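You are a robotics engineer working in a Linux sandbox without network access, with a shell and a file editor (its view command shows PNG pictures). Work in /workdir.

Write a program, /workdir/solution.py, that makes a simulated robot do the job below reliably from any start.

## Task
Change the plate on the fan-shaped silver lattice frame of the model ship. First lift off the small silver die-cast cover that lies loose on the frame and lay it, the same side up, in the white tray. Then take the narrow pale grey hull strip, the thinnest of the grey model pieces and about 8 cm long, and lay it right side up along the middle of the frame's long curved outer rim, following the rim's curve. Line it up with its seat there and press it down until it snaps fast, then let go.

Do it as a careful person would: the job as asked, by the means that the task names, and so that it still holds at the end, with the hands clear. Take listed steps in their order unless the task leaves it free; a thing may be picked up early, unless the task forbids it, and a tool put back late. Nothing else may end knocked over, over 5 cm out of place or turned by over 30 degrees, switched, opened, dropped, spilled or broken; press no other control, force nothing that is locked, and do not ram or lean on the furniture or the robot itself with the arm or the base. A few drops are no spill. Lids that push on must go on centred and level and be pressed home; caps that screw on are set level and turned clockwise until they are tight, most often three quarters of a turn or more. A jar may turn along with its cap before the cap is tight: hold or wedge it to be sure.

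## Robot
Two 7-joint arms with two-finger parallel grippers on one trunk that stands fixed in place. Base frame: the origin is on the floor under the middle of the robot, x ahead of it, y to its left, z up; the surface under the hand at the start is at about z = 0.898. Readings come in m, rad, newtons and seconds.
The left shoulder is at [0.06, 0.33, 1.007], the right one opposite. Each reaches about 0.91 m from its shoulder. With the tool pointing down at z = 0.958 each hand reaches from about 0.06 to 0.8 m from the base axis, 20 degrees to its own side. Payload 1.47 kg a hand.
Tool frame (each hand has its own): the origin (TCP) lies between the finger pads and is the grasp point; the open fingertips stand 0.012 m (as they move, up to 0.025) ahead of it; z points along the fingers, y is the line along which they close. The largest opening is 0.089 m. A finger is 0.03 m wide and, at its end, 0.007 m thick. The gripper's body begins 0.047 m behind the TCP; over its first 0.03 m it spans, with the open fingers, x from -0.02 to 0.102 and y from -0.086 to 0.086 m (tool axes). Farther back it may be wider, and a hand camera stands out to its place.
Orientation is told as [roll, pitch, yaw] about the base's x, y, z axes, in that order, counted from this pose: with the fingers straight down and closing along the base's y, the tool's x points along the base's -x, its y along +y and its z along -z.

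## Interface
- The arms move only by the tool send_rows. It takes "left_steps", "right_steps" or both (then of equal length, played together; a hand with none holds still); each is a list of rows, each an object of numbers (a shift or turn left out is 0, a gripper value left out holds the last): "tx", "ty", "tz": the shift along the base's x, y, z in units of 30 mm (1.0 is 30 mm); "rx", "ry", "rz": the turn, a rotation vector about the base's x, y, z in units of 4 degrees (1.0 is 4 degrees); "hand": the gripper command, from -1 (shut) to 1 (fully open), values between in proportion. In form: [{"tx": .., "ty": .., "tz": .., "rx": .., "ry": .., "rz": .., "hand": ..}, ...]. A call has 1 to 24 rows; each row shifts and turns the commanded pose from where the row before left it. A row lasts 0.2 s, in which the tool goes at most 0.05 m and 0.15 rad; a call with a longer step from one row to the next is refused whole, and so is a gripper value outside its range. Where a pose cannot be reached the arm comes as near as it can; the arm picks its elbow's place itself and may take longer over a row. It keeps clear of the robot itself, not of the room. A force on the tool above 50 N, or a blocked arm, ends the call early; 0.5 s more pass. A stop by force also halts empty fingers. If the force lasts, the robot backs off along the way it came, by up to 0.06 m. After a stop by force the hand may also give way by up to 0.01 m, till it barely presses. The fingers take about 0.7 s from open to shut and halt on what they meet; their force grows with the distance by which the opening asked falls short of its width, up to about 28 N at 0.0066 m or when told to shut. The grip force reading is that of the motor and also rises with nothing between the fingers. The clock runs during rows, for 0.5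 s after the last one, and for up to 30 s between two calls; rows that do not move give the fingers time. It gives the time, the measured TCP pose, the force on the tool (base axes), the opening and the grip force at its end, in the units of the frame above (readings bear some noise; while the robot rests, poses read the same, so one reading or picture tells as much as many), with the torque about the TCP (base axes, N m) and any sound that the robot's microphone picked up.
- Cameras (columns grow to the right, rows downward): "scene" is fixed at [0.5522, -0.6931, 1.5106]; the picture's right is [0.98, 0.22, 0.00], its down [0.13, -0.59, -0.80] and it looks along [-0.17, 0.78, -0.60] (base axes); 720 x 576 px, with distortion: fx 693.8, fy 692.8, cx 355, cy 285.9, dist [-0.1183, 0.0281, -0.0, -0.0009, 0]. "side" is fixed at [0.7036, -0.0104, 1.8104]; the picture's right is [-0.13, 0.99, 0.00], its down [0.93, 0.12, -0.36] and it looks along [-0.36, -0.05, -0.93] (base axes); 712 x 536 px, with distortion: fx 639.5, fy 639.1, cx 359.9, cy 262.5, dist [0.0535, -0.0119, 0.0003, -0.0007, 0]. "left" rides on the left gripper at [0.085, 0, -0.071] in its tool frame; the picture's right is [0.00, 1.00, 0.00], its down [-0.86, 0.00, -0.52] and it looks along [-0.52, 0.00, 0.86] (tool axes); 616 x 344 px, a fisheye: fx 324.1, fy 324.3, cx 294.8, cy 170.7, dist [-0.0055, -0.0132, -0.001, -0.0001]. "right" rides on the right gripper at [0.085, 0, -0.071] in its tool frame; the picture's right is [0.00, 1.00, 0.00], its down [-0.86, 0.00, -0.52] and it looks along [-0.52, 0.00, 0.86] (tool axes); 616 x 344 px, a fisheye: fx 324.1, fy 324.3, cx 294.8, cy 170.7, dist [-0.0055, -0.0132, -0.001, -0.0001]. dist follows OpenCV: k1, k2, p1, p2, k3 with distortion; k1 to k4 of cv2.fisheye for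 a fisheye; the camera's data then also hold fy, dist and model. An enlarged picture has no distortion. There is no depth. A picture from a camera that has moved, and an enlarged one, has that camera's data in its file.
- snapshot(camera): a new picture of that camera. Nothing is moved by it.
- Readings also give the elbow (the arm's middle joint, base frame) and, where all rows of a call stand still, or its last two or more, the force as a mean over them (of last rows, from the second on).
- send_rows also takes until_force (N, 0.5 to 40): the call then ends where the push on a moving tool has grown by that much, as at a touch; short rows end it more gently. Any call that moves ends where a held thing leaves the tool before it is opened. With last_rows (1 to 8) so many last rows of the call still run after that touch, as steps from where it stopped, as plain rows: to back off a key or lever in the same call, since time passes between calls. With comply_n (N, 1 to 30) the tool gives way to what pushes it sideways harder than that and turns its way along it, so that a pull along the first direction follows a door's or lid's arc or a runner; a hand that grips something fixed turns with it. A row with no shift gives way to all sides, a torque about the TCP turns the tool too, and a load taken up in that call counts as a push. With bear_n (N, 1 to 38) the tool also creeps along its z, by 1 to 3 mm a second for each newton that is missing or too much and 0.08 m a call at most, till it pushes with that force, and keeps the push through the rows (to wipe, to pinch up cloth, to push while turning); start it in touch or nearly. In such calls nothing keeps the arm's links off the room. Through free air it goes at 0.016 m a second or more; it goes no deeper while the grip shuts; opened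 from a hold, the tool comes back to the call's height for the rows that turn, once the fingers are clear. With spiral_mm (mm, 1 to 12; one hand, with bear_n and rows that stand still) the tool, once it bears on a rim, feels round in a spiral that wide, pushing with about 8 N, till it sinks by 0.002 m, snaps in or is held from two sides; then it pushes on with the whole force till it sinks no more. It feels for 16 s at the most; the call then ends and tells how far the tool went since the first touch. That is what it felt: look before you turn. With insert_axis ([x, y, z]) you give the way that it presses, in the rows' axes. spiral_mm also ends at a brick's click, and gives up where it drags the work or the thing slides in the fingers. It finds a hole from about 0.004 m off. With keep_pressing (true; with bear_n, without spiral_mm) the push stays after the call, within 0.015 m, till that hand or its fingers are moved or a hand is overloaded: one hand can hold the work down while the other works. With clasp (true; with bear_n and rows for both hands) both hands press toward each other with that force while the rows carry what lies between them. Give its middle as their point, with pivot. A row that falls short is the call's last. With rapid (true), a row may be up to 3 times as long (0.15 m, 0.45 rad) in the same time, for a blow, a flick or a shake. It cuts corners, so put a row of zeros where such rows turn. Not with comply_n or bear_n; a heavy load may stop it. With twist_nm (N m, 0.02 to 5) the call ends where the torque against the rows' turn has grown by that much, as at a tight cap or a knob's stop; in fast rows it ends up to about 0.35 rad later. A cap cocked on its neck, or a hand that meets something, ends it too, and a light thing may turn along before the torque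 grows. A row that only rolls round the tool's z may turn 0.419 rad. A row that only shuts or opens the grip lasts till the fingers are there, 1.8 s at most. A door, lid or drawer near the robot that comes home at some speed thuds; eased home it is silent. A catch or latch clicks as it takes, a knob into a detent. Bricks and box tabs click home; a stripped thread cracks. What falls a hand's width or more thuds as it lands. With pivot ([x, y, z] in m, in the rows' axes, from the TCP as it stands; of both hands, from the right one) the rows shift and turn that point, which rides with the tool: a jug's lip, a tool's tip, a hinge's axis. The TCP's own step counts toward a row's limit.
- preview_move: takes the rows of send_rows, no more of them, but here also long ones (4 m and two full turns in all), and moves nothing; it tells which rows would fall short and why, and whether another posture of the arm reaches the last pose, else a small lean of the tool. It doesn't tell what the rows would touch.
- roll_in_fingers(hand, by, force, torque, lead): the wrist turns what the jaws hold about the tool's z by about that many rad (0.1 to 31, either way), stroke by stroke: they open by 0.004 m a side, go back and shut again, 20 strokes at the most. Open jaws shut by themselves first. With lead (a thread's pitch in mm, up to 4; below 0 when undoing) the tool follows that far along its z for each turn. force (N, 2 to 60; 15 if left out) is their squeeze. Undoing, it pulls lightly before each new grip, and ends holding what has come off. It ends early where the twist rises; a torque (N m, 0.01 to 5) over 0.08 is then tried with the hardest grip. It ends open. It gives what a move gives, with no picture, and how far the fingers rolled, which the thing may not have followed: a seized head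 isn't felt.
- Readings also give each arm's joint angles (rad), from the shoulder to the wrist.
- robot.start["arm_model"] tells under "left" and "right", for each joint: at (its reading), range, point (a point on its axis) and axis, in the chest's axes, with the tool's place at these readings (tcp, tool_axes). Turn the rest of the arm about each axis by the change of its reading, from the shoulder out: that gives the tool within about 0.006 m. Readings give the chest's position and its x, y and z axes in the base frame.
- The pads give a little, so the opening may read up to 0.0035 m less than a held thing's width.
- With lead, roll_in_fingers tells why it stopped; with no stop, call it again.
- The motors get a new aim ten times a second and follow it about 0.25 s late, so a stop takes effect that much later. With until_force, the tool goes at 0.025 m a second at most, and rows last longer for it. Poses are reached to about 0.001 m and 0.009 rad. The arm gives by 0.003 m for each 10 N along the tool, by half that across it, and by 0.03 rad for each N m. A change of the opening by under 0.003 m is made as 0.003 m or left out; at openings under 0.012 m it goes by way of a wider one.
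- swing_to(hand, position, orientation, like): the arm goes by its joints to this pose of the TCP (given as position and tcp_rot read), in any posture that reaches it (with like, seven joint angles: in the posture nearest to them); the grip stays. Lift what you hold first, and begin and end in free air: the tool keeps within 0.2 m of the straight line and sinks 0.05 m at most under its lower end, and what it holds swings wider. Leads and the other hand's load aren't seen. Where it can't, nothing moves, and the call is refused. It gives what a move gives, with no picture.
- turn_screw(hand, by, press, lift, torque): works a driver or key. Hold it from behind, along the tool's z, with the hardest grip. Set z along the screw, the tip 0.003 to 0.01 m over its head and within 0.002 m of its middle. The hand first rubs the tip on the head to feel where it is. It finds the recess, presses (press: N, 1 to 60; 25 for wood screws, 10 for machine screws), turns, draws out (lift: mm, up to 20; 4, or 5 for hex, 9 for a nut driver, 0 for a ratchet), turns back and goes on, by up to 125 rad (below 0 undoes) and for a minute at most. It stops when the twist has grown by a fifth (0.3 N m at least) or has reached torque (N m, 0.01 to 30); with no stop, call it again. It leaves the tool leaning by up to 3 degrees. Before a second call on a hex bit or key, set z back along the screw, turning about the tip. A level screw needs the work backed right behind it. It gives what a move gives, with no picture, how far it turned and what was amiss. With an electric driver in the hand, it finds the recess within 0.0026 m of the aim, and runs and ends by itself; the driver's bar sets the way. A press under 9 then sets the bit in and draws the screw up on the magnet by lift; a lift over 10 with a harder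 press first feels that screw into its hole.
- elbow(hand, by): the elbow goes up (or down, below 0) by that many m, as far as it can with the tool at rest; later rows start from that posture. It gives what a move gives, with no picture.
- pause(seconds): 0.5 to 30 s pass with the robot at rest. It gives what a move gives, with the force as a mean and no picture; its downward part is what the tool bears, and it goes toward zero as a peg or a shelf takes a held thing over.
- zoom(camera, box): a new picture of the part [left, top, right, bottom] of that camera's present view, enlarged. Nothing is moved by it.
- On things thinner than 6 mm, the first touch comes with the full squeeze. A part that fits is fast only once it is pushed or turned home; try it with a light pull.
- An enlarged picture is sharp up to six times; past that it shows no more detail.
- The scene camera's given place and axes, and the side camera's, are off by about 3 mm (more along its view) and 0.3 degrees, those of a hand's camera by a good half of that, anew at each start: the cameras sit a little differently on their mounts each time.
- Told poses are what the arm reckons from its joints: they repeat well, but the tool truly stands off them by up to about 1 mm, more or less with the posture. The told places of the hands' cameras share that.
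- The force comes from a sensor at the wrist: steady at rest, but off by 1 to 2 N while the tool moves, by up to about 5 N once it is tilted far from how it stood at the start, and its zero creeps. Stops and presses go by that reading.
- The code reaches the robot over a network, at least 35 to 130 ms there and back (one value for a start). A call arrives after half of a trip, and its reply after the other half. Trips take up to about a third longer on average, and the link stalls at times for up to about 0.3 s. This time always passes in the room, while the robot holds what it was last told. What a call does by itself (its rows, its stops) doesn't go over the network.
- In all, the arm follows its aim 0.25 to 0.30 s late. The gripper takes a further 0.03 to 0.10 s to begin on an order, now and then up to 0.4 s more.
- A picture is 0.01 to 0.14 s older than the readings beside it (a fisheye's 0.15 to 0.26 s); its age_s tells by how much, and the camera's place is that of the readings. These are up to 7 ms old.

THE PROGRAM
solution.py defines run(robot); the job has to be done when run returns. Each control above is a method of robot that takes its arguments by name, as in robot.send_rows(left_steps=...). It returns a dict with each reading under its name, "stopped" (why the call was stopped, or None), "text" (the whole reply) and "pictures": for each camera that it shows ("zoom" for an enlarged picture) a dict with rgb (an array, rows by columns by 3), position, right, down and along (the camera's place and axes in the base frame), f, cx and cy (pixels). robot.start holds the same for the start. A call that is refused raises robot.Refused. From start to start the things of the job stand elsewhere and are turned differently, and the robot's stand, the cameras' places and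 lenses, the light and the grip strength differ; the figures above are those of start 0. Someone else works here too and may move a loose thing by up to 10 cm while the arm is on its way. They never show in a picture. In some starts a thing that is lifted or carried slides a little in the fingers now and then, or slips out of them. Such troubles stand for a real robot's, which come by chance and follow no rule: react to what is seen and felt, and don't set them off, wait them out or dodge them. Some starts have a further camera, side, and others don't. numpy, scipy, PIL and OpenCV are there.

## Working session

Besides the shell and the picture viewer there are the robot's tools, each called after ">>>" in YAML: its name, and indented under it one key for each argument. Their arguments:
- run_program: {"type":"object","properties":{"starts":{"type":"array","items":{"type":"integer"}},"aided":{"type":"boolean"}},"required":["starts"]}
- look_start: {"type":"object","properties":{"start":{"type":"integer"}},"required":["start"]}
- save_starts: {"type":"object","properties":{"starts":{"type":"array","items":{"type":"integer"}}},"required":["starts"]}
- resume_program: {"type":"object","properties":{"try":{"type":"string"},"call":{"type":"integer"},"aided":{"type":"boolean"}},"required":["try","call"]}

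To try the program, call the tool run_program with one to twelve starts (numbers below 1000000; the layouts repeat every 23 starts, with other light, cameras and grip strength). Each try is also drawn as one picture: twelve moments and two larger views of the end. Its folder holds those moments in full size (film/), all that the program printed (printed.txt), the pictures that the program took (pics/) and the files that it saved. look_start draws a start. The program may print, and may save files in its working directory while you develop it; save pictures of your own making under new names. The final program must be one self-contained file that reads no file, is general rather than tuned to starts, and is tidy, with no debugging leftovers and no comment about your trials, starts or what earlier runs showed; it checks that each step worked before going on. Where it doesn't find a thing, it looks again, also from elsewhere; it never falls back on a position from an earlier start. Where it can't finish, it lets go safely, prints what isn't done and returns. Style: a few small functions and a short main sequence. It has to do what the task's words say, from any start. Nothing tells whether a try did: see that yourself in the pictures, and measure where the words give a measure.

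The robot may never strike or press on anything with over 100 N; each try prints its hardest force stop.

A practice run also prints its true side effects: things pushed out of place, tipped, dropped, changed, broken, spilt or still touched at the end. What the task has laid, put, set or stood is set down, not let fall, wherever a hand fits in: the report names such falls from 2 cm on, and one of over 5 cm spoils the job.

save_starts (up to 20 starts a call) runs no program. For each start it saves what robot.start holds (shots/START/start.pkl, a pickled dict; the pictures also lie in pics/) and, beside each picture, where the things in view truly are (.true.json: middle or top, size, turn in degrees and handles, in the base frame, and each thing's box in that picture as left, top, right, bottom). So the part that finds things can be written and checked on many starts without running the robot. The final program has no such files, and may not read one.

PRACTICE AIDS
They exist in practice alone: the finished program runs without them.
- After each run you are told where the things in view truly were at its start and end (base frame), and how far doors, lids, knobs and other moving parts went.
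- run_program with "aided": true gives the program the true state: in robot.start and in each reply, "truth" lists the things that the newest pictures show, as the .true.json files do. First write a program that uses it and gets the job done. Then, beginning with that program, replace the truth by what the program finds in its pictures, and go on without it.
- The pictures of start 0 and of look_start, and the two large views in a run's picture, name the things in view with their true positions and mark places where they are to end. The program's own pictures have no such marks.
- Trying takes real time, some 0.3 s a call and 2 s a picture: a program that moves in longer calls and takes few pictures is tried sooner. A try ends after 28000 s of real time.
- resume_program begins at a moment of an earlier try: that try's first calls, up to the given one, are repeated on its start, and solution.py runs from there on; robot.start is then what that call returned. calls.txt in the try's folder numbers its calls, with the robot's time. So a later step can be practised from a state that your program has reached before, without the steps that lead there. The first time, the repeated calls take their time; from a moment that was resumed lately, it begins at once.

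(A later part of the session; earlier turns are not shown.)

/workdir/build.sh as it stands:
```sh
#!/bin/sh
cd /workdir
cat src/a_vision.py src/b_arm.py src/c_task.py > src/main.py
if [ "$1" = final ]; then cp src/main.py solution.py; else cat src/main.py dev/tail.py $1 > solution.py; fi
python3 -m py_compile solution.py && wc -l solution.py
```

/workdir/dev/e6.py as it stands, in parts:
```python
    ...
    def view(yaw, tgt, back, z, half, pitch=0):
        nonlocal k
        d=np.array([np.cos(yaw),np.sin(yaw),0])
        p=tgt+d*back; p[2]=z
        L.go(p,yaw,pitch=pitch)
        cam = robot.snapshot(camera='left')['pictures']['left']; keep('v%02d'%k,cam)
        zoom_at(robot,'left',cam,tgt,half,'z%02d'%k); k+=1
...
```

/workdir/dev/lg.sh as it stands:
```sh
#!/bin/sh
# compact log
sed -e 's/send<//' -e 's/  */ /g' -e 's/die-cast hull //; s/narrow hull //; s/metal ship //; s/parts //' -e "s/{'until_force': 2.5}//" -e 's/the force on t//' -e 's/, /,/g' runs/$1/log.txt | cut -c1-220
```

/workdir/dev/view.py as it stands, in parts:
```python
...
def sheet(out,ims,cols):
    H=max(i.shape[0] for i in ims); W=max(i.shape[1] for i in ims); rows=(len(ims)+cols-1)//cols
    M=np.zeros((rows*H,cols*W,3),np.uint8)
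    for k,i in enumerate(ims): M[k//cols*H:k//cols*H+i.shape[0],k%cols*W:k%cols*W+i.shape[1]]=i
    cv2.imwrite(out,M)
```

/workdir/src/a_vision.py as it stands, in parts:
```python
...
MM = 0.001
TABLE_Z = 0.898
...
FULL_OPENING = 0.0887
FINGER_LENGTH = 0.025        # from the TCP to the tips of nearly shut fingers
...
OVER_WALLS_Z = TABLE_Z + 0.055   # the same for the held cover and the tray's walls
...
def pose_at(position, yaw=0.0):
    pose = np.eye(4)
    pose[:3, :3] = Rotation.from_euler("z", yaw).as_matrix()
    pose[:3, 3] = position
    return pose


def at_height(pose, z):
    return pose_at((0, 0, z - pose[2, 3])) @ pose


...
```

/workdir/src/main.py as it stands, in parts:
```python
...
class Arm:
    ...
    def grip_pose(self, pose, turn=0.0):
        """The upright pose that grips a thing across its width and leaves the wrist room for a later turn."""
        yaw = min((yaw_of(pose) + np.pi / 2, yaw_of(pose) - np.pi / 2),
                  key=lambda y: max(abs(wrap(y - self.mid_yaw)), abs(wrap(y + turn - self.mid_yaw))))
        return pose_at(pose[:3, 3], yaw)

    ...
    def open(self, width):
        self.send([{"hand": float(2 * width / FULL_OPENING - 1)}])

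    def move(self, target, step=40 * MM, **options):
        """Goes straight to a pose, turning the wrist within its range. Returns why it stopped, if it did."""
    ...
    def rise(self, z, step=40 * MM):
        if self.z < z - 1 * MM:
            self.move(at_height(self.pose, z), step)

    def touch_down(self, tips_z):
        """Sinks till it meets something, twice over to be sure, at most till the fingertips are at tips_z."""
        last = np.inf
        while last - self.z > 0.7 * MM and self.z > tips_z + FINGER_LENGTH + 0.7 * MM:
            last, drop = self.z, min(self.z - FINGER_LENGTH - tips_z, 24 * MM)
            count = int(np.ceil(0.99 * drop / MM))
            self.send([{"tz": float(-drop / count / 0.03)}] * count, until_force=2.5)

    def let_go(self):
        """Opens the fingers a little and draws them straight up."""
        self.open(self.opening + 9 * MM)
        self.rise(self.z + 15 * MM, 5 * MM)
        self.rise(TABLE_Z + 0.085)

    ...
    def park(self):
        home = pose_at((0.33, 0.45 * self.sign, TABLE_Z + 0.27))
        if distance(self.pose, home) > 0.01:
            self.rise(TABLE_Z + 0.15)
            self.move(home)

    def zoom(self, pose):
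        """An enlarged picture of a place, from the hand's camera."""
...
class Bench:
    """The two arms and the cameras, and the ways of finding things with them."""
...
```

View /tmp/s.png

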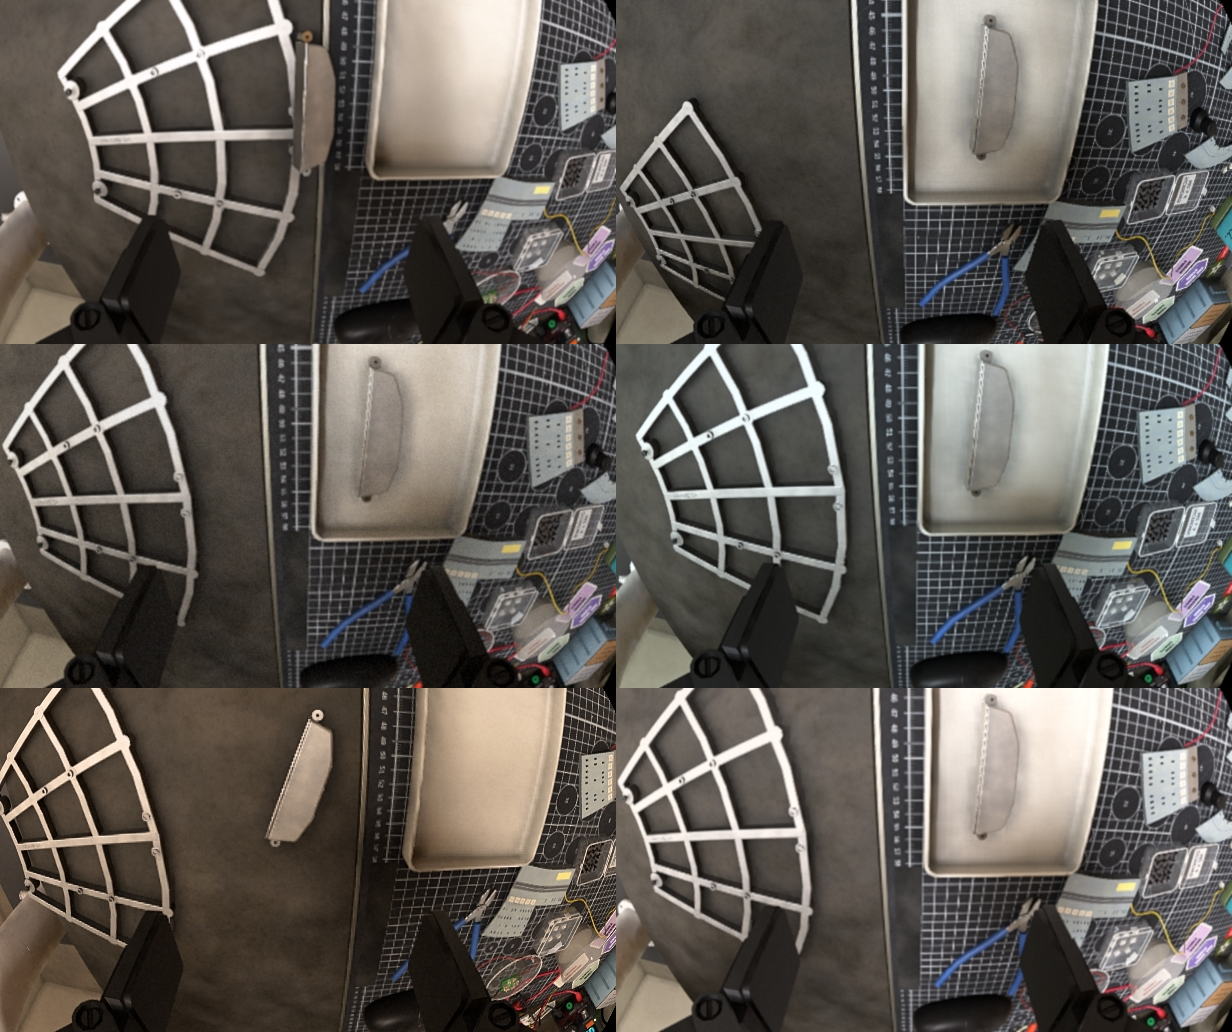

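```bash
cd /workdir && dev/lg.sh 016_start7 | grep -v 'find tray' | grep -v snapshot | cut -c1-170 | head -64; dev/lg.sh 016_start1 | tail -n 32 | cut -c1-200
```

```text
 TRUE cover ([0.319,-0.151,0.912],-90.0,0)
 TRUE tray ([0.62,-0.1],-90.0)
 TRUE frame ([0.288,-0.15,0.903],-90.0,0)
 TRUE strip ([0.349,0.098,0.899],-90.0,0)
 find cover (313.2 -153.0 917.0 | -0.01 -0.02 4.41) 0.59
 find cover (318.8 -146.9 914.2 | 0.01 0.03 -1.03) 0.68
 find cover (867.3 7.4 917.2 | 0.02 -0.00 99.78) 0.64
 find cover (317.5 -149.9 915.9 | 0.00 0.02 -0.05) 0.80
 1 5.6 L move n=9 p=[330.1,450.5,1167.8] rot=[0.0,0.1,0.0] F=[-0.1,-0.1,0.3] op=88.8 g=0 
 2 6.8 R open n=1 p=[360.6,-289.2,1123.0] rot=[0.1,-0.1,0.1] F=[-0.1,0.3,0.1] op=44.0 g=0 
 3 10.0 R move n=13 p=[317.4,-150.5,972.0] rot=[-0.1,-0.2,-90.3] F=[0.1,0.5,0.0] op=44.0 g=0 
 4 zoom {'camera': 'right','box': [161,116,421,246]}
 find cover (319.8 -147.8 918.6 | 0.03 0.01 -0.14) 0.63
 5 11.5 R move n=3 p=[319.8,-147.5,946.1] rot=[0.1,-0.1,-90.2] F=[0.5,0.2,0.1] op=44.0 g=0 
 6 16.0 R touch_down n=24  p=[320.7,-147.2,930.4] rot=[0.3,0.0,-90.2] F=[0.0,0.1,0.9] op=44.0 g=0 STOP  
 7 17.1 R touch_down n=13  p=[320.6,-147.7,930.4] rot=[0.3,0.0,-90.2] F=[0.0,0.2,1.0] op=44.0 g=0 STOP  
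 8 18.0 R move n=1 p=[320.3,-147.7,933.6] rot=[0.4,0.0,-90.2] F=[0.0,0.6,0.0] op=44.0 g=0 
 9 19.2 R open n=1 p=[320.4,-147.7,933.6] rot=[0.3,0.0,-90.2] F=[0.0,0.5,0.2] op=24.8 g=28 
 TRUE cover ([0.321,-0.151,0.912],-92.0,0)
 10 20.8 R move n=4 p=[320.1,-148.2,953.5] rot=[0.4,0.0,-90.2] F=[-0.1,0.2,0.1] op=0.0 g=22 STOP the held thing left the tool; the commanded pose is now the measured one 
 TRUE cover ([0.317,-0.153,0.912],-97.0,0)
 11 24.7 R move n=16 p=[617.5,-100.0,953.2] rot=[0.1,0.0,-90.0] F=[0.1,0.2,-0.1] op=0.0 g=23 
 12 25.7 R open n=1 p=[617.7,-100.3,953.1] rot=[-0.4,0.1,-90.1] F=[0.2,0.1,0.1] op=10.0 g=0 
 13 27.1 R move n=4 p=[617.1,-100.2,968.9] rot=[-0.3,0.1,-90.1] F=[0.0,0.3,0.0] op=10.0 g=0 
 14 27.9 R move n=1 p=[617.5,-100.7,982.1] rot=[-0.4,0.1,-90.1] F=[0.1,0.1,-0.4] op=10.0 g=0 
 15 29.4 R open n=1 p=[617.6,-100.5,982.6] rot=[-0.1,0.1,-89.8] F=[0.2,0.3,0.0] op=88.8 g=0 
 16 30.6 R move n=3 p=[561.4,-123.5,1037.7] rot=[0.0,0.2,-90.2] F=[0.2,0.0,0.2] op=88.8 g=0 
 find cover (556.9 -79.4 915.5 | 0.00 -0.00 -179.77) 0.35
 find cover (775.2 317.3 917.3 | 0.00 -0.02 -87.87) 0.48
 find cover (309.4 -152.9 912.5 | -0.00 -0.22 -7.22) 0.53
 find cover (836.5 -115.2 917.0 | -0.01 0.02 -97.37) 0.50
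 find cover (316.0 -151.6 915.9 | -0.00 0.02 -7.31) 0.77
 21 35.8 R open n=1 p=[562.1,-123.3,1037.5] rot=[0.0,0.1,-90.2] F=[0.2,0.4,0.1] op=44.0 g=0 
 22 37.8 R move n=7 p=[315.3,-151.3,972.5] rot=[0.4,-0.3,-97.0] F=[0.5,0.5,0.0] op=44.0 g=0 
 23 zoom {'camera': 'right','box': [161,117,421,247]}
 find cover (318.4 -150.2 918.5 | 0.02 0.01 -7.52) 0.64
 24 39.3 R move n=3 p=[318.8,-149.6,946.6] rot=[-0.3,-0.1,-97.7] F=[0.0,0.2,0.2] op=44.0 g=0 
 25 43.6 R touch_down n=24  p=[319.1,-149.5,930.5] rot=[-0.2,-0.1,-97.6] F=[0.4,0.3,0.4] op=44.0 g=0 STOP  
 26 44.7 R touch_down n=13  p=[319.2,-149.4,930.4] rot=[-0.2,-0.1,-97.6] F=[0.3,0.0,0.7] op=44.0 g=0 STOP  
 27 45.6 R move n=1 p=[318.7,-150.2,933.3] rot=[-0.3,-0.1,-97.6] F=[0.2,0.2,0.2] op=44.0 g=0 
 28 46.8 R open n=1 p=[318.7,-150.0,933.4] rot=[-0.3,-0.1,-97.6] F=[0.3,0.2,0.3] op=24.8 g=28 
 TRUE cover ([0.318,-0.153,0.912],-99.0,0)
 29 48.2 R move n=4 p=[318.3,-150.0,953.3] rot=[-0.2,-0.1,-97.6] F=[0.4,0.1,-0.6] op=24.8 g=27 
 TRUE cover ([0.318,-0.153,0.932],-99.0,0)
 30 51.2 R move n=16 p=[536.9,-111.4,952.7] rot=[-0.3,-0.1,-92.3] F=[0.0,0.1,-0.4] op=0.0 g=20 STOP the held thing left the tool; the commanded pose is now the measured o
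 TRUE cover ([0.489,-0.12,0.903],-112.0,0)
 31 52.2 R open n=1 p=[536.9,-111.5,952.9] rot=[-0.2,-0.1,-92.3] F=[0.0,0.1,-0.3] op=10.0 g=0 
 32 53.7 R move n=4 p=[536.5,-111.7,968.1] rot=[-0.2,0.0,-92.3] F=[-0.1,0.0,-0.2] op=10.0 g=0 
 33 54.5 R move n=1 p=[536.6,-111.5,982.9] rot=[-0.2,-0.1,-92.2] F=[-0.1,0.3,-0.1] op=10.0 g=0 
 34 55.9 R open n=1 p=[536.7,-111.5,982.9] rot=[-0.2,-0.1,-92.3] F=[0.3,0.2,0.0] op=88.8 g=0 
 35 57.3 R move n=3 p=[482.2,-136.1,1037.9] rot=[-0.1,0.0,-92.2] F=[-0.1,0.3,0.0] op=88.8 g=0 
 find cover (540.5 -95.5 923.3 | 0.00 -0.02 -0.11) 0.38
 find cover (486.1 -124.3 916.9 | -0.00 -0.00 -22.01) 0.52
 find cover (489.6 -116.2 908.6 | 0.03 0.02 -22.09) 0.86
 find cover (837.0 -115.1 917.1 | -0.00 0.02 -96.96) 0.51
 find cover (651.3 266.8 917.6 | 0.00 -0.00 78.71) 0.57
 40 61.9 R open n=1 p=[482.5,-136.2,1037.6] rot=[-0.2,-0.1,-92.2] F=[-0.1,0.0,0.0] op=44.0 g=0 
 41 63.2 R move n=3 p=[489.4,-116.3,972.8] rot=[0.3,0.0,-112.2] F=[0.5,0.3,0.0] op=44.0 g=0 
 42 zoom {'camera': 'right','box': [160,108,420,238]}
 find cover (490.6 -116.3 909.4 | 0.05 0.01 -22.32) 0.66
 43 64.6 R move n=3 p=[490.8,-116.8,945.9] rot=[-0.2,0.1,-112.2] F=[0.4,0.2,0.2] op=44.0 g=0 
 44 70.0 R touch_down n=24  p=[491.0,-116.1,922.8] rot=[-0.2,0.1,-112.1] F=[0.2,0.1,-0.1] op=44.0 g=0 
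 45 71.3 R touch_down n=5  p=[491.0,-116.0,921.2] rot=[-0.1,0.1,-112.1] F=[0.1,0.1,0.2] op=44.0 g=0 STOP  
 46 72.6 R touch_down n=4  p=[491.2,-116.0,921.2] rot=[-0.1,0.1,-112.1] F=[-0.1,0.1,0.3] op=44.0 g=0 STOP  
 TRUE strip ([0.545,-0.049,0.918],-91.0,0)
 fit frame (577.3 -47.3 910.4 | 0.00 0.00 -0.13) -> (571.3 -49.0 906.9 | -0.13 -0.16 0.11) 0.64
 38 69.9 L move n=1 p=[544.2,-45.8,942.6] rot=[-0.2,0.1,89.7] F=[0.7,-0.5,-0.4] op=9.5 g=16 
 TRUE strip ([0.545,-0.049,0.919],-91.0,0)
 39 70.7 L move n=1 p=[539.3,-47.5,942.4] rot=[0.3,-0.1,90.2] F=[-0.1,-0.6,-0.2] op=9.5 g=16 
 TRUE strip ([0.54,-0.051,0.919],-91.0,0)
 40 snapshot {'camera': 'left'}
 TRUE strip ([0.539,-0.051,0.919],-91.0,1)
 fit frame (571.3 -49.0 906.9 | -0.13 -0.16 0.11) -> (570.2 -49.8 905.7 | 0.14 -0.00 0.05) 0.63
 41 zoom {'camera': 'left','box': [155,167,415,297]}
 fit frame (570.2 -49.8 905.7 | 0.14 -0.00 0.05) -> (570.0 -49.6 905.7 | 0.14 0.00 0.08) 0.33
 fit strip (542.0 -47.0 918.8 | 0.26 0.27 0.25) -> (539.3 -47.0 919.4 | 0.26 0.27 -0.91) 0.63
 42 72.3 L move n=3 p=[566.6,-49.0,939.0] rot=[-0.2,0.1,91.1] F=[0.3,-0.4,0.5] op=9.5 g=16 
 TRUE strip ([0.567,-0.052,0.915],-90.0,0)
 43 73.1 L move n=1 p=[567.0,-47.4,935.4] rot=[-0.2,0.1,91.2] F=[0.3,0.0,-0.1] op=9.5 g=16 
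 TRUE frame ([0.482,-0.049,0.903],-90.0,0)
 TRUE strip ([0.568,-0.051,0.912],-90.0,0)
 44 74.5 L touch_down n=8  p=[567.0,-47.6,933.2] rot=[-0.2,0.1,91.2] F=[0.2,-0.7,0.4] op=9.5 g=16 STOP  
 TRUE strip ([0.568,-0.051,0.91],-90.0,0)
 45 76.0 L touch_down n=6  p=[567.4,-47.8,933.2] rot=[0.1,0.0,91.2] F=[-0.4,-0.2,0.8] op=9.5 g=16 STOP  
 46 77.4 L press_home n=4 {'bear_n': 14} p=[566.9,-47.4,931.7] rot=[-0.2,0.3,91.2] F=[-3.4,2.0,12.8] op=9.5 g=16 {'heard': 'snap'}
 TRUE strip ([0.568,-0.051,0.909],-90.0,1)
 47 78.9 L open n=1 p=[566.8,-47.3,931.7] rot=[-0.1,0.2,91.2] F=[0.0,-0.1,1.0] op=19.0 g=0 
 TRUE strip ([0.568,-0.051,0.909],-90.0,0)
 48 80.3 L move n=4 p=[566.6,-47.5,937.9] rot=[0.3,0.0,91.2] F=[0.2,-0.2,-0.2] op=19.0 g=0 
 49 81.3 L move n=2 p=[567.2,-46.9,983.4] rot=[0.2,0.1,91.2] F=[-0.2,-0.5,0.5] op=19.0 g=0 
 50 snapshot {'camera': 'left'}
 fit frame (570.0 -49.6 905.7 | 0.14 0.00 0.08) -> (570.7 -48.9 905.2 | 0.17 0.04 0.31) 0.78
 51 zoom {'camera': 'left','box': [161,100,421,230]}
 fit strip (567.8 -47.0 908.2 | 0.17 0.04 0.31) -> (567.6 -45.9 908.2 | 0.17 0.04 0.17) 0.93
 52 82.7 L move n=2 p=[566.4,-47.5,1047.3] rot=[0.3,0.0,91.2] F=[0.2,-0.2,0.0] op=18.7 g=0 
 53 87.2 L move n=15 p=[330.7,450.2,1167.6] rot=[-0.3,-0.1,0.3] F=[0.4,-0.6,-0.6] op=18.7 g=0 
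```

```bash
cd /workdir && cat > dev/x_drop.py <<'E'


# ======================================================== experiment: drop the cover
import json as _json
def _truth(r,name):
    for t in r.get('truth',[]):
        if t['name']==name and 'centre' in t: return t
def _run(robot):
    bench=Bench(robot); arm=bench.arms[1]; bench.arms[0].park()
    T=lambda n:[t for t in robot.start['truth'] if t['name']==n][0]
    frame=np.array(T('metal ship frame')['centre']); tray=np.array(T('parts tray')['top'])
    rim=frame[0]+0.091; wall=tray[0]-0.058
    c=T('die-cast hull cover'); rec=[]
    def pick(c):
        for k in range(3):
            p=pose_at(c['centre'],np.radians(c['yaw']+90))
            arm.open(40*MM); arm.rise(0.965)
            g=at_height(arm.grip_pose(p),c['foot_top_z'][1]+FINGER_LENGTH+4*MM)
            arm.move(at_height(g,0.975)); arm.move(g,10*MM)
            arm.touch_down(TABLE_Z-5*MM); z=arm.z; arm.rise(arm.z+2.5*MM); arm.open(0)
            op=arm.opening
            arm.rise(max(OVER_WALLS_Z,arm.z+0.015),6*MM)
            c=_truth(arm.reply,'die-cast hull cover') or c
            print('PICK touch %.1f op %.1f -> %.1f'%(z*1000,op*1000,arm.opening*1000),c['centre'],c['yaw'],c['tilt'])
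            if arm.opening>0.005: return c
        return None
    drops=[(rim+0.006,frame[1]+0.01),(wall+0.010,tray[1]),(rim-0.03,frame[1]+0.03),(rim+0.012,frame[1]+0.02),(wall+0.004,tray[1]-0.01),(wall-0.012,tray[1]),(wall-0.005,tray[1]-0.02),(wall,tray[1])]
    for x,y in drops:
        c=pick(c)
        if c is None: break
        if c['tilt']>4:
            arm.move(pose_at((rim-0.056,frame[1],arm.z),-np.pi/2)); arm.touch_down(TABLE_Z); arm.let_go()
            r=robot.snapshot(camera='right'); c=_truth(r,'die-cast hull cover'); print('RESET',c['centre'],c['yaw'],c['tilt'])
            c=pick(c)
            if c is None: break
        arm.move(pose_at((x,y,OVER_WALLS_Z),-np.pi/2)); arm.open(FULL_OPENING)
        arm.move(pose_at((x-0.02,y+0.02,1.04),-np.pi/2))
        r=robot.snapshot(camera='right'); c=_truth(r,'die-cast hull cover')
        print('DROP rim%+.0f wall%+.0f'%((x-rim)*1000,(x-wall)*1000),c['centre'],c['yaw'],c['tilt'],c['foot_top_z'])
        arm.zoom(pose_at(c['centre']))
        rec.append(c)
    _json.dump(rec,open('drops.json','w'))
E
./build.sh dev/x_drop.py
```

```text
659 solution.py
```

>>> run_program:
  starts: [0,2,5]
  aided: true

```text
start 0: the program ran to its end; ended at 49 s after 37 calls; force stops 0; side effects: cast cover tipped; die-cast hull cover was let fall 3 cm into its place; picture: runs/017_start0/film.png
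truly, at the start (base frame, m): die-cast hull cover middle [0.451, -0.101, 0.912], turned -90.0 degrees; parts tray top [0.62, -0.05, 0.903], turned -90.0 degrees; metal ship frame middle [0.42, -0.1, 0.903], turned -90.0 degrees; narrow hull strip middle [0.349, 0.148, 0.899], turned -90.0 degrees; port frame screw middle [0.339, -0.056, 0.913], turned to -0.0 degrees (shut 0.0, open 3240.0); starboard frame screw middle [0.339, -0.144, 0.913], turned to -0.0 degrees (shut 0.0, open 3240.0); tweezers middle [0.596, 0.08, 0.905], turned -21.0 degrees; tweezers leg middle [0.591, 0.088, 0.905], turned to -0.0 degrees (shut 0.0, open 5.0); phone middle [0.595, 0.243, 0.906], turned -96.0 degrees; remote number 9 key middle [0.651, 0.16, 0.917], slid to -0.0 (shut 0.0, open 0.001); remote number 8 key middle [0.654, 0.17, 0.917], slid to -0.0 (shut 0.0, open 0.001); strip of black tape middle [0.549, -0.211, 0.9], turned -90.0 degrees; remote number 6 key middle [0.661, 0.157, 0.917], slid to -0.0 (shut 0.0, open 0.001); remote number 7 key middle [0.657, 0.181, 0.917], slid to -0.0 (shut 0.0, open 0.001); measuring cup middle [0.664, 0.11, 0.916], turned -90.0 degrees; remote number 5 key middle [0.664, 0.167, 0.917], slid to -0.0 (shut 0.0, open 0.001)
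truly, at the end (base frame, m): die-cast hull cover middle [0.537, -0.092, 0.905], turned -74.0 degrees; parts tray top [0.62, -0.05, 0.903], turned -90.0 degrees; metal ship frame middle [0.42, -0.1, 0.903], turned -90.0 degrees; parts tray middle [0.62, -0.05, 0.91], turned -90.0 degrees; strip of black tape middle [0.549, -0.211, 0.9], turned -90.0 degrees; nipper handle middle [0.611, -0.227, 0.904], turned to -0.0 degrees (shut 0.0, open 16.0); tweezers middle [0.596, 0.08, 0.905], turned -21.0 degrees; tweezers leg middle [0.591, 0.088, 0.905], turned to -0.0 degrees (shut 0.0, open 5.0); sprue nippers middle [0.657, -0.23, 0.904], turned -106.0 degrees; large deck panel middle [0.715, -0.184, 0.905], turned -18.0 degrees; port frame screw middle [0.339, -0.056, 0.913], turned to 0.0 degrees (shut 0.0, open 3240.0); port screw shank middle [0.339, -0.056, 0.911], slid to 0.0 (shut 0.0, open 0.004); starboard frame screw middle [0.339, -0.144, 0.913], turned to 0.0 degrees (shut 0.0, open 3240.0); measuring cup middle [0.664, 0.11, 0.916], turned -90.0 degrees; small screw middle [0.772, -0.136, 0.906], turned 172.0 degrees; small deck panel middle [0.769, -0.049, 0.904], turned -68.0 degrees
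truly, parts that move: port frame screw turns from 0 (shut) to 3240 (open) degrees: -0 at the start, -0 to -0 on the way, 0 at the end; starboard frame screw turns from 0 (shut) to 3240 (open) degrees: -0 at the start, -0 to -0 on the way, 0 at the end; tweezers leg turns from 0 (shut) to 5 (open) degrees: -0 at the start, -0 to -0 on the way, -0 at the end; remote number 9 key slides from 0 (shut) to 1 (open) mm: -0 at the start, -0 to -0 on the way, -0 at the end; remote number 8 key slides from 0 (shut) to 1 (open) mm: -0 at the start, -0 to -0 on the way, -0 at the end; remote number 6 key slides from 0 (shut) to 1 (open) mm: -0 at the start, -0 to -0 on the way, -0 at the end; remote number 7 key slides from 0 (shut) to 1 (open) mm: -0 at the start, -0 to -0 on the way, -0 at the end; remote number 5 key slides from 0 (shut) to 1 (open) mm: -0 at the start, -0 to -0 on the way, -0 at the end

start 2: the program ran to its end; ended at 232 s after 150 calls; force stops 0; side effects: cast cover tipped; picture: runs/017_start2/film.png
truly, at the start (base frame, m): die-cast hull cover middle [0.421, -0.193, 0.912], turned -90.0 degrees; parts tray top [0.67, -0.05, 0.903], turned -90.0 degrees; metal ship frame middle [0.39, -0.192, 0.903], turned -90.0 degrees; narrow hull strip middle [0.399, 0.148, 0.899], turned -90.0 degrees; starboard frame screw middle [0.309, -0.236, 0.913], turned to -0.0 degrees (shut 0.0, open 3240.0); port frame screw middle [0.309, -0.148, 0.913], turned to -0.0 degrees (shut 0.0, open 3240.0); tweezers middle [0.646, 0.08, 0.905], turned -21.0 degrees; tweezers leg middle [0.641, 0.088, 0.905], turned to -0.0 degrees (shut 0.0, open 5.0); phone middle [0.645, 0.243, 0.906], turned -96.0 degrees; parts tray middle [0.67, -0.05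, 0.91], turned -90.0 degrees; remote number 9 key middle [0.701, 0.16, 0.917], slid to -0.0 (shut 0.0, open 0.001); measuring cup middle [0.714, 0.11, 0.916], turned -90.0 degrees; remote number 8 key middle [0.704, 0.17, 0.917], slid to -0.0 (shut 0.0, open 0.001); remote number 6 key middle [0.711, 0.157, 0.917], slid to -0.0 (shut 0.0, open 0.001); remote number 7 key middle [0.707, 0.181, 0.917], slid to -0.0 (shut 0.0, open 0.001); remote number 5 key middle [0.714, 0.167, 0.917], slid to -0.0 (shut 0.0, open 0.001)
truly, at the end (base frame, m): die-cast hull cover middle [0.622, -0.061, 0.91], turned -87.0 degrees; parts tray top [0.66, -0.059, 0.903], turned -91.0 degrees; metal ship frame middle [0.39, -0.192, 0.903], turned -90.0 degrees; parts tray middle [0.66, -0.059, 0.91], turned -91.0 degrees; tweezers middle [0.646, 0.08, 0.905], turned -21.0 degrees; tweezers leg middle [0.641, 0.088, 0.905], turned to -0.0 degrees (shut 0.0, open 5.0); strip of black tape middle [0.599, -0.211, 0.9], turned -90.0 degrees; nipper handle middle [0.661, -0.227, 0.904], turned to -0.0 degrees (shut 0.0, open 16.0); large deck panel middle [0.765, -0.184, 0.905], turned -18.0 degrees; measuring cup middle [0.714, 0.11, 0.916], turned -90.0 degrees; sprue nippers middle [0.707, -0.23, 0.904], turned -106.0 degrees; small screw middle [0.821, -0.12, 0.906], turned 17.0 degrees; small deck panel middle [0.819, -0.049, 0.904], turned -68.0 degrees; wooden stick middle [0.723, 0.127, 0.911], turned 141.0 degrees; small screw middle [0.822, -0.136, 0.906], turned 172.0 degrees; long screwdriver middle [0.693, 0.146, 0.904], turned 156.0 degrees
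truly, parts that move: starboard frame screw turns from 0 (shut) to 3240 (open) degrees: -0 at the start, -0 to -0 on the way, 0 at the end; port frame screw turns from 0 (shut) to 3240 (open) degrees: -0 at the start, -0 to -0 on the way, 0 at the end; tweezers leg turns from 0 (shut) to 5 (open) degrees: -0 at the start, -0 to -0 on the way, -0 at the end; remote number 9 key slides from 0 (shut) to 1 (open) mm: -0 at the start, -0 to -0 on the way, -0 at the end; remote number 8 key slides from 0 (shut) to 1 (open) mm: -0 at the start, -0 to -0 on the way, -0 at the end; remote number 6 key slides from 0 (shut) to 1 (open) mm: -0 at the start, -0 to -0 on the way, -0 at the end; remote number 7 key slides from 0 (shut) to 1 (open) mm: -0 at the start, -0 to -0 on the way, -0 at the end; remote number 5 key slides from 0 (shut) to 1 (open) mm: -0 at the start, -0 to -0 on the way, -0 at the end

start 5: the program ran to its end; ended at 409 s after 234 calls; force stops 0; side effects: cast cover tipped; tweezers tipped; tweezers was pushed out of place; picture: runs/017_start5/film.png
truly, at the start (base frame, m): die-cast hull cover middle [0.496, -0.051, 0.912], turned -90.0 degrees; parts tray top [0.67, 0.0, 0.903], turned -90.0 degrees; metal ship frame middle [0.465, -0.05, 0.903], turned -90.0 degrees; narrow hull strip middle [0.399, 0.198, 0.899], turned -90.0 degrees; strip of black tape middle [0.599, -0.161, 0.9], turned -90.0 degrees; tweezers middle [0.646, 0.13, 0.905], turned -21.0 degrees; tweezers leg middle [0.641, 0.138, 0.905], turned to -0.0 degrees (shut 0.0, open 5.0); nipper handle middle [0.661, -0.177, 0.904], turned to -0.0 degrees (shut 0.0, open 16.0); phone middle [0.645, 0.293, 0.906], turned -96.0 degrees; computer mouse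 middle [0.661, -0.287, 0.918], turned -78.0 degrees; parts tray middle [0.67, 0.0, 0.91], turned -90.0 degrees
truly, at the end (base frame, m): die-cast hull cover middle [0.608, 0.002, 0.912], turned -90.0 degrees; parts tray top [0.675, 0.037, 0.903], turned -89.0 degrees; metal ship frame middle [0.458, -0.05, 0.903], turned -91.0 degrees; parts tray middle [0.675, 0.037, 0.91], turned -89.0 degrees; tweezers leg middle [0.637, 0.136, 0.906], turned to -0.0 degrees (shut 0.0, open 5.0); tweezers middle [0.645, 0.135, 0.901], turned -10.0 degrees; measuring cup middle [0.714, 0.16, 0.916], turned -90.0 degrees; strip of black tape middle [0.599, -0.161, 0.9], turned -90.0 degrees; wooden stick middle [0.723, 0.177, 0.911], turned 141.0 degrees; nipper handle middle [0.661, -0.177, 0.904], turned to -0.0 degrees (shut 0.0, open 16.0); port frame screw middle [0.379, -0.005, 0.913], turned to 0.0 degrees (shut 0.0, open 3240.0); long screwdriver middle [0.693, 0.196, 0.904], turned 156.0 degrees; remote number 9 key middle [0.701, 0.21, 0.917], slid to -0.0 (shut 0.0, open 0.001); remote number 6 key middle [0.711, 0.207, 0.917], slid to -0.0 (shut 0.0, open 0.001); remote number 3 key middle [0.721, 0.204, 0.917], slid to -0.0 (shut 0.0, open 0.001); remote channel down key middle [0.733, 0.199, 0.917], slid to -0.0 (shut 0.0, open 0.001)
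truly, parts that move: tweezers leg turns from 0 (shut) to 5 (open) degrees: -0 at the start, -0 to -0 on the way, -0 at the end; nipper handle turns from 0 (shut) to 16 (open) degrees: -0 at the start, -0 to -0 on the way, -0 at the end; work light key slides from 0 (shut) to 1 (open) mm: -0 at the start, -0 to -0 on the way, -0 at the end; lamp remote key slides from 0 (shut) to 1 (open) mm: -0 at the start, -0 to -0 on the way, -0 at the end; work light dimmer key slides from 0 (shut) to 1 (open) mm: -0 at the start, -0 to -0 on the way, -0 at the end; remote number 9 key slides from 0 (shut) to 1 (open) mm: -0 at the start, -0 to -0 on the way, -0 at the end; remote number 6 key slides from 0 (shut) to 1 (open) mm: -0 at the start, -0 to -0 on the way, -0 at the end; port frame screw turns from 0 (shut) to 3240 (open) degrees: 0 at the start, 0 to 0 on the way, 0 at the end
```

```bash
cd /workdir && for s in 0 2 5; do echo == $s; grep -E '^(PICK|DROP|RESET)' runs/017_start$s/log.txt | cut -c1-130; done
```

```text
== 0
PICK touch 930.5 op 25.2 -> 25.2 [0.451, -0.102, 0.934] -91.0 0
DROP rim+6 wall-45 [0.537, -0.092, 0.905] -74.0 180 [0.9, 0.911]
PICK touch 943.3 op 0.0 -> 0.0 [0.537, -0.092, 0.905] -74.0 180
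PICK touch 943.2 op 0.0 -> 0.0 [0.537, -0.092, 0.905] -74.0 180
PICK touch 943.4 op 0.0 -> 0.0 [0.537, -0.092, 0.905] -74.0 180
== 2
PICK touch 931.3 op 25.4 -> 25.4 [0.422, -0.193, 0.931] -91.0 0
DROP rim+6 wall-125 [0.529, -0.182, 0.903] -59.0 180 [0.897, 0.909]
PICK touch 922.5 op 25.4 -> 25.4 [0.529, -0.183, 0.932] -58.0 180
RESET [0.425, -0.191, 0.912] -89.0 180
PICK touch 931.2 op 25.4 -> 25.4 [0.425, -0.191, 0.932] -88.0 180
DROP rim+141 wall+10 [0.628, -0.052, 0.909] -87.0 180 [0.904, 0.915]
PICK touch 929.1 op 28.1 -> 28.1 [0.63, -0.052, 0.931] -86.0 180
RESET [0.427, -0.192, 0.919] -88.0 179
PICK touch 937.5 op 28.1 -> 28.1 [0.428, -0.192, 0.934] -86.0 179
DROP rim-30 wall-161 [0.455, -0.162, 0.92] -89.0 174 [0.911, 0.928]
PICK touch 937.0 op 28.9 -> 28.9 [0.457, -0.16, 0.934] -87.0 176
RESET [0.426, -0.191, 0.919] -88.0 179
PICK touch 937.4 op 28.1 -> 28.1 [0.428, -0.192, 0.934] -86.0 179
DROP rim+12 wall-119 [0.498, -0.174, 0.917] -87.0 176 [0.91, 0.923]
PICK touch 934.3 op 28.5 -> 28.5 [0.499, -0.174, 0.932] -85.0 178
RESET [0.426, -0.192, 0.919] -88.0 179
PICK touch 937.4 op 28.1 -> 28.1 [0.427, -0.193, 0.933] -86.0 179
DROP rim+135 wall+4 [0.622, -0.061, 0.91] -87.0 180 [0.904, 0.915]
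PICK touch 944.8 op 0.0 -> 0.0 [0.622, -0.061, 0.91] -87.0 180
PICK touch 944.9 op 0.0 -> 0.0 [0.622, -0.061, 0.91] -87.0 180
PICK touch 945.0 op 0.0 -> 0.0 [0.622, -0.061, 0.91] -87.0 180
== 5
PICK touch 931.4 op 25.1 -> 25.1 [0.495, -0.051, 0.933] -91.0 0
DROP rim+6 wall-50 [0.595, -0.045, 0.906] -85.0 180 [0.9, 0.911]
PICK touch 941.9 op 0.0 -> 0.0 [0.587, -0.044, 0.906] -93.0 180
PICK touch 928.3 op 28.1 -> 28.1 [0.585, -0.044, 0.928] -92.0 180
RESET [0.499, -0.05, 0.912] -88.0 180
PICK touch 935.8 op 28.1 -> 28.1 [0.498, -0.05, 0.927] -86.0 180
DROP rim+66 wall+10 [0.616, -0.001, 0.905] -88.0 180 [0.9, 0.911]
PICK touch 930.3 op 28.1 -> 28.1 [0.614, -0.001, 0.926] -87.0 180
RESET [0.499, -0.049, 0.912] -88.0 180
PICK touch 935.8 op 28.1 -> 28.1 [0.497, -0.049, 0.926] -86.0 180
DROP rim-30 wall-86 [0.522, -0.021, 0.912] -85.0 180 [0.907, 0.918]
PICK touch 936.9 op 28.1 -> 28.1 [0.52, -0.02, 0.927] -83.0 180
RESET [0.498, -0.048, 0.912] -88.0 180
PICK touch 935.6 op 28.1 -> 28.1 [0.496, -0.048, 0.926] -86.0 180
DROP rim+12 wall-44 [0.566, -0.031, 0.908] -88.0 151 [0.897, 0.92]
PICK touch 931.2 op 2.6 -> 2.6 [0.559, -0.031, 0.91] -88.0 92
PICK touch 928.2 op 13.9 -> 13.9 [0.557, -0.033, 0.924] -88.0 90
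RESET [0.498, -0.052, 0.919] -90.0 90
PICK touch 936.0 op 13.9 -> 13.9 [0.496, -0.052, 0.934] -90.0 90
DROP rim+60 wall+4 [0.613, -0.009, 0.912] -89.0 90 [0.899, 0.926]
PICK touch 928.3 op 13.9 -> 13.9 [0.612, -0.01, 0.935] -89.0 90
RESET [0.499, -0.049, 0.919] -90.0 90
PICK touch 936.1 op 13.9 -> 13.9 [0.498, -0.049, 0.934] -90.0 90
DROP rim+44 wall-12 [0.598, 0.001, 0.912] -90.0 90 [0.899, 0.926]
PICK touch 928.2 op 13.9 -> 13.9 [0.596, 0.001, 0.935] -90.0 90
RESET [0.499, -0.05, 0.919] -89.0 90
PICK touch 935.6 op 13.9 -> 13.9 [0.497, -0.049, 0.933] -89.0 90
DROP rim+51 wall-5 [0.606, -0.019, 0.912] -90.0 90 [0.899, 0.926]
PICK touch 928.4 op 13.9 -> 13.9 [0.604, -0.02, 0.935] -90.0 90
RESET [0.499, -0.05, 0.919] -90.0 90
PICK touch 936.1 op 13.9 -> 13.9 [0.497, -0.049, 0.934] -90.0 89
DROP rim+56 wall+0 [0.608, 0.002, 0.912] -90.0 90 [0.899, 0.926]
```

```bash
cd /workdir && cat > /tmp/a.py <<'E'
exec(open('/workdir/dev/view.py').read())
def nth(run,cam,i): return sorted(glob.glob(f'runs/{run}/pics/*_{cam}.png'))[i]
ps=[nth('017_start0','zoom',0),nth('017_start2','zoom',0),nth('017_start2','zoom',1),nth('017_start5','zoom',3),nth('017_start5','zoom',5),nth('016_start2','zoom',0)]
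ims=[cv2.resize(cv2.imread(p),(620,310),interpolation=cv2.INTER_AREA) for p in ps]
sheet('/tmp/s.png',ims,2)
E
python3 /tmp/a.py
```

```text
(no output)
```

View /tmp/s.png

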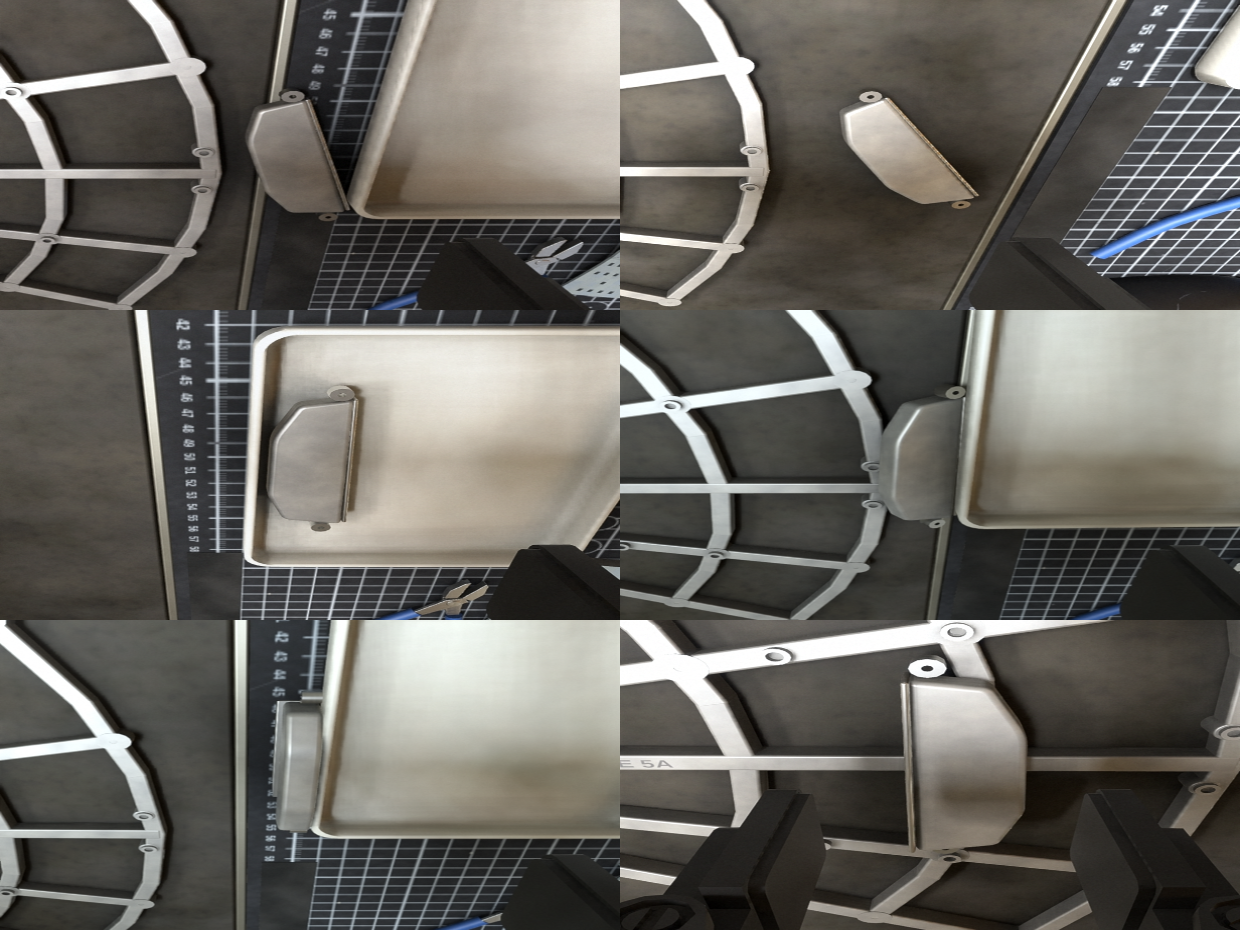

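```bash
cd /workdir && cat > dev/x_drop.py <<'E'


# ======================================================== experiment: drop the cover
import json as _json
def _truth(r,name):
    for t in r.get('truth',[]):
        if t['name']==name and 'centre' in t: return t
def _run(robot):
    bench=Bench(robot); arm=bench.arms[1]; bench.arms[0].park()
    T=lambda n:[t for t in robot.start['truth'] if t['name']==n][0]
    frame=np.array(T('metal ship frame')['centre']); tray=np.array(T('parts tray')['top'])
    rim=frame[0]+0.091; wall=tray[0]-0.058
    c=T('die-cast hull cover'); rec=[]
    def pick(c):
        for k in range(3):
            yaw=min((np.radians(c['yaw'])+i*np.pi for i in (-1,0,1)),key=lambda y:abs(y+0.9))
            arm.open(40*MM); arm.rise(0.965)
            g=pose_at((*c['centre'][:2],c['centre'][2]+0.010+FINGER_LENGTH+4*MM),yaw)
            arm.move(at_height(g,0.975)); arm.move(g,10*MM)
            arm.touch_down(TABLE_Z-5*MM); z=arm.z; arm.rise(arm.z+2.5*MM); arm.open(0)
            op=arm.opening
            arm.rise(max(OVER_WALLS_Z,arm.z+0.02),6*MM)
            c=_truth(arm.reply,'die-cast hull cover') or c
            print('PICK touch %.1f op %.1f -> %.1f'%(z*1000,op*1000,arm.opening*1000),c['centre'],c['yaw'],c['tilt'])
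            if arm.opening>0.005: return c
        return None
    rng=np.random.default_rng(int(frame[0]*1e4))
    drops=[(rim+d,frame[1]+rng.uniform(-0.01,0.04)) for d in (-0.03,-0.01,0.008,0.03)]+[(wall+d,tray[1]+rng.uniform(-0.03,0.01)) for d in (-0.035,-0.012,-0.003,0.008,0.03)]
    for x,y in drops:
        c=pick(c)
        if c is None: break
        if c['tilt']>3:
            arm.move(pose_at((tray[0],tray[1],arm.z),-np.pi/2)); arm.touch_down(TABLE_Z); arm.let_go()
            r=robot.snapshot(camera='right'); c=_truth(r,'die-cast hull cover'); print('RESET',c['centre'],c['yaw'],c['tilt'])
            c=pick(c)
            if c is None: break
        arm.move(pose_at((x,y,OVER_WALLS_Z),rng.uniform(-0.2,0.4))); arm.open(34*MM); arm.rise(1.0); arm.open(FULL_OPENING)
        arm.move(pose_at((x-0.02,y+0.02,1.04),-np.pi/2))
        r=robot.snapshot(camera='right'); c=_truth(r,'die-cast hull cover')
        print('DROP rim%+.0f wall%+.0f'%((x-rim)*1000,(x-wall)*1000),c['centre'],c['yaw'],c['tilt'],c['foot_top_z'])
        arm.zoom(pose_at(c['centre']))
        rec.append(c)
    _json.dump(rec,open('drops.json','w'))
E
./build.sh dev/x_drop.py
```

```text
660 solution.py
```

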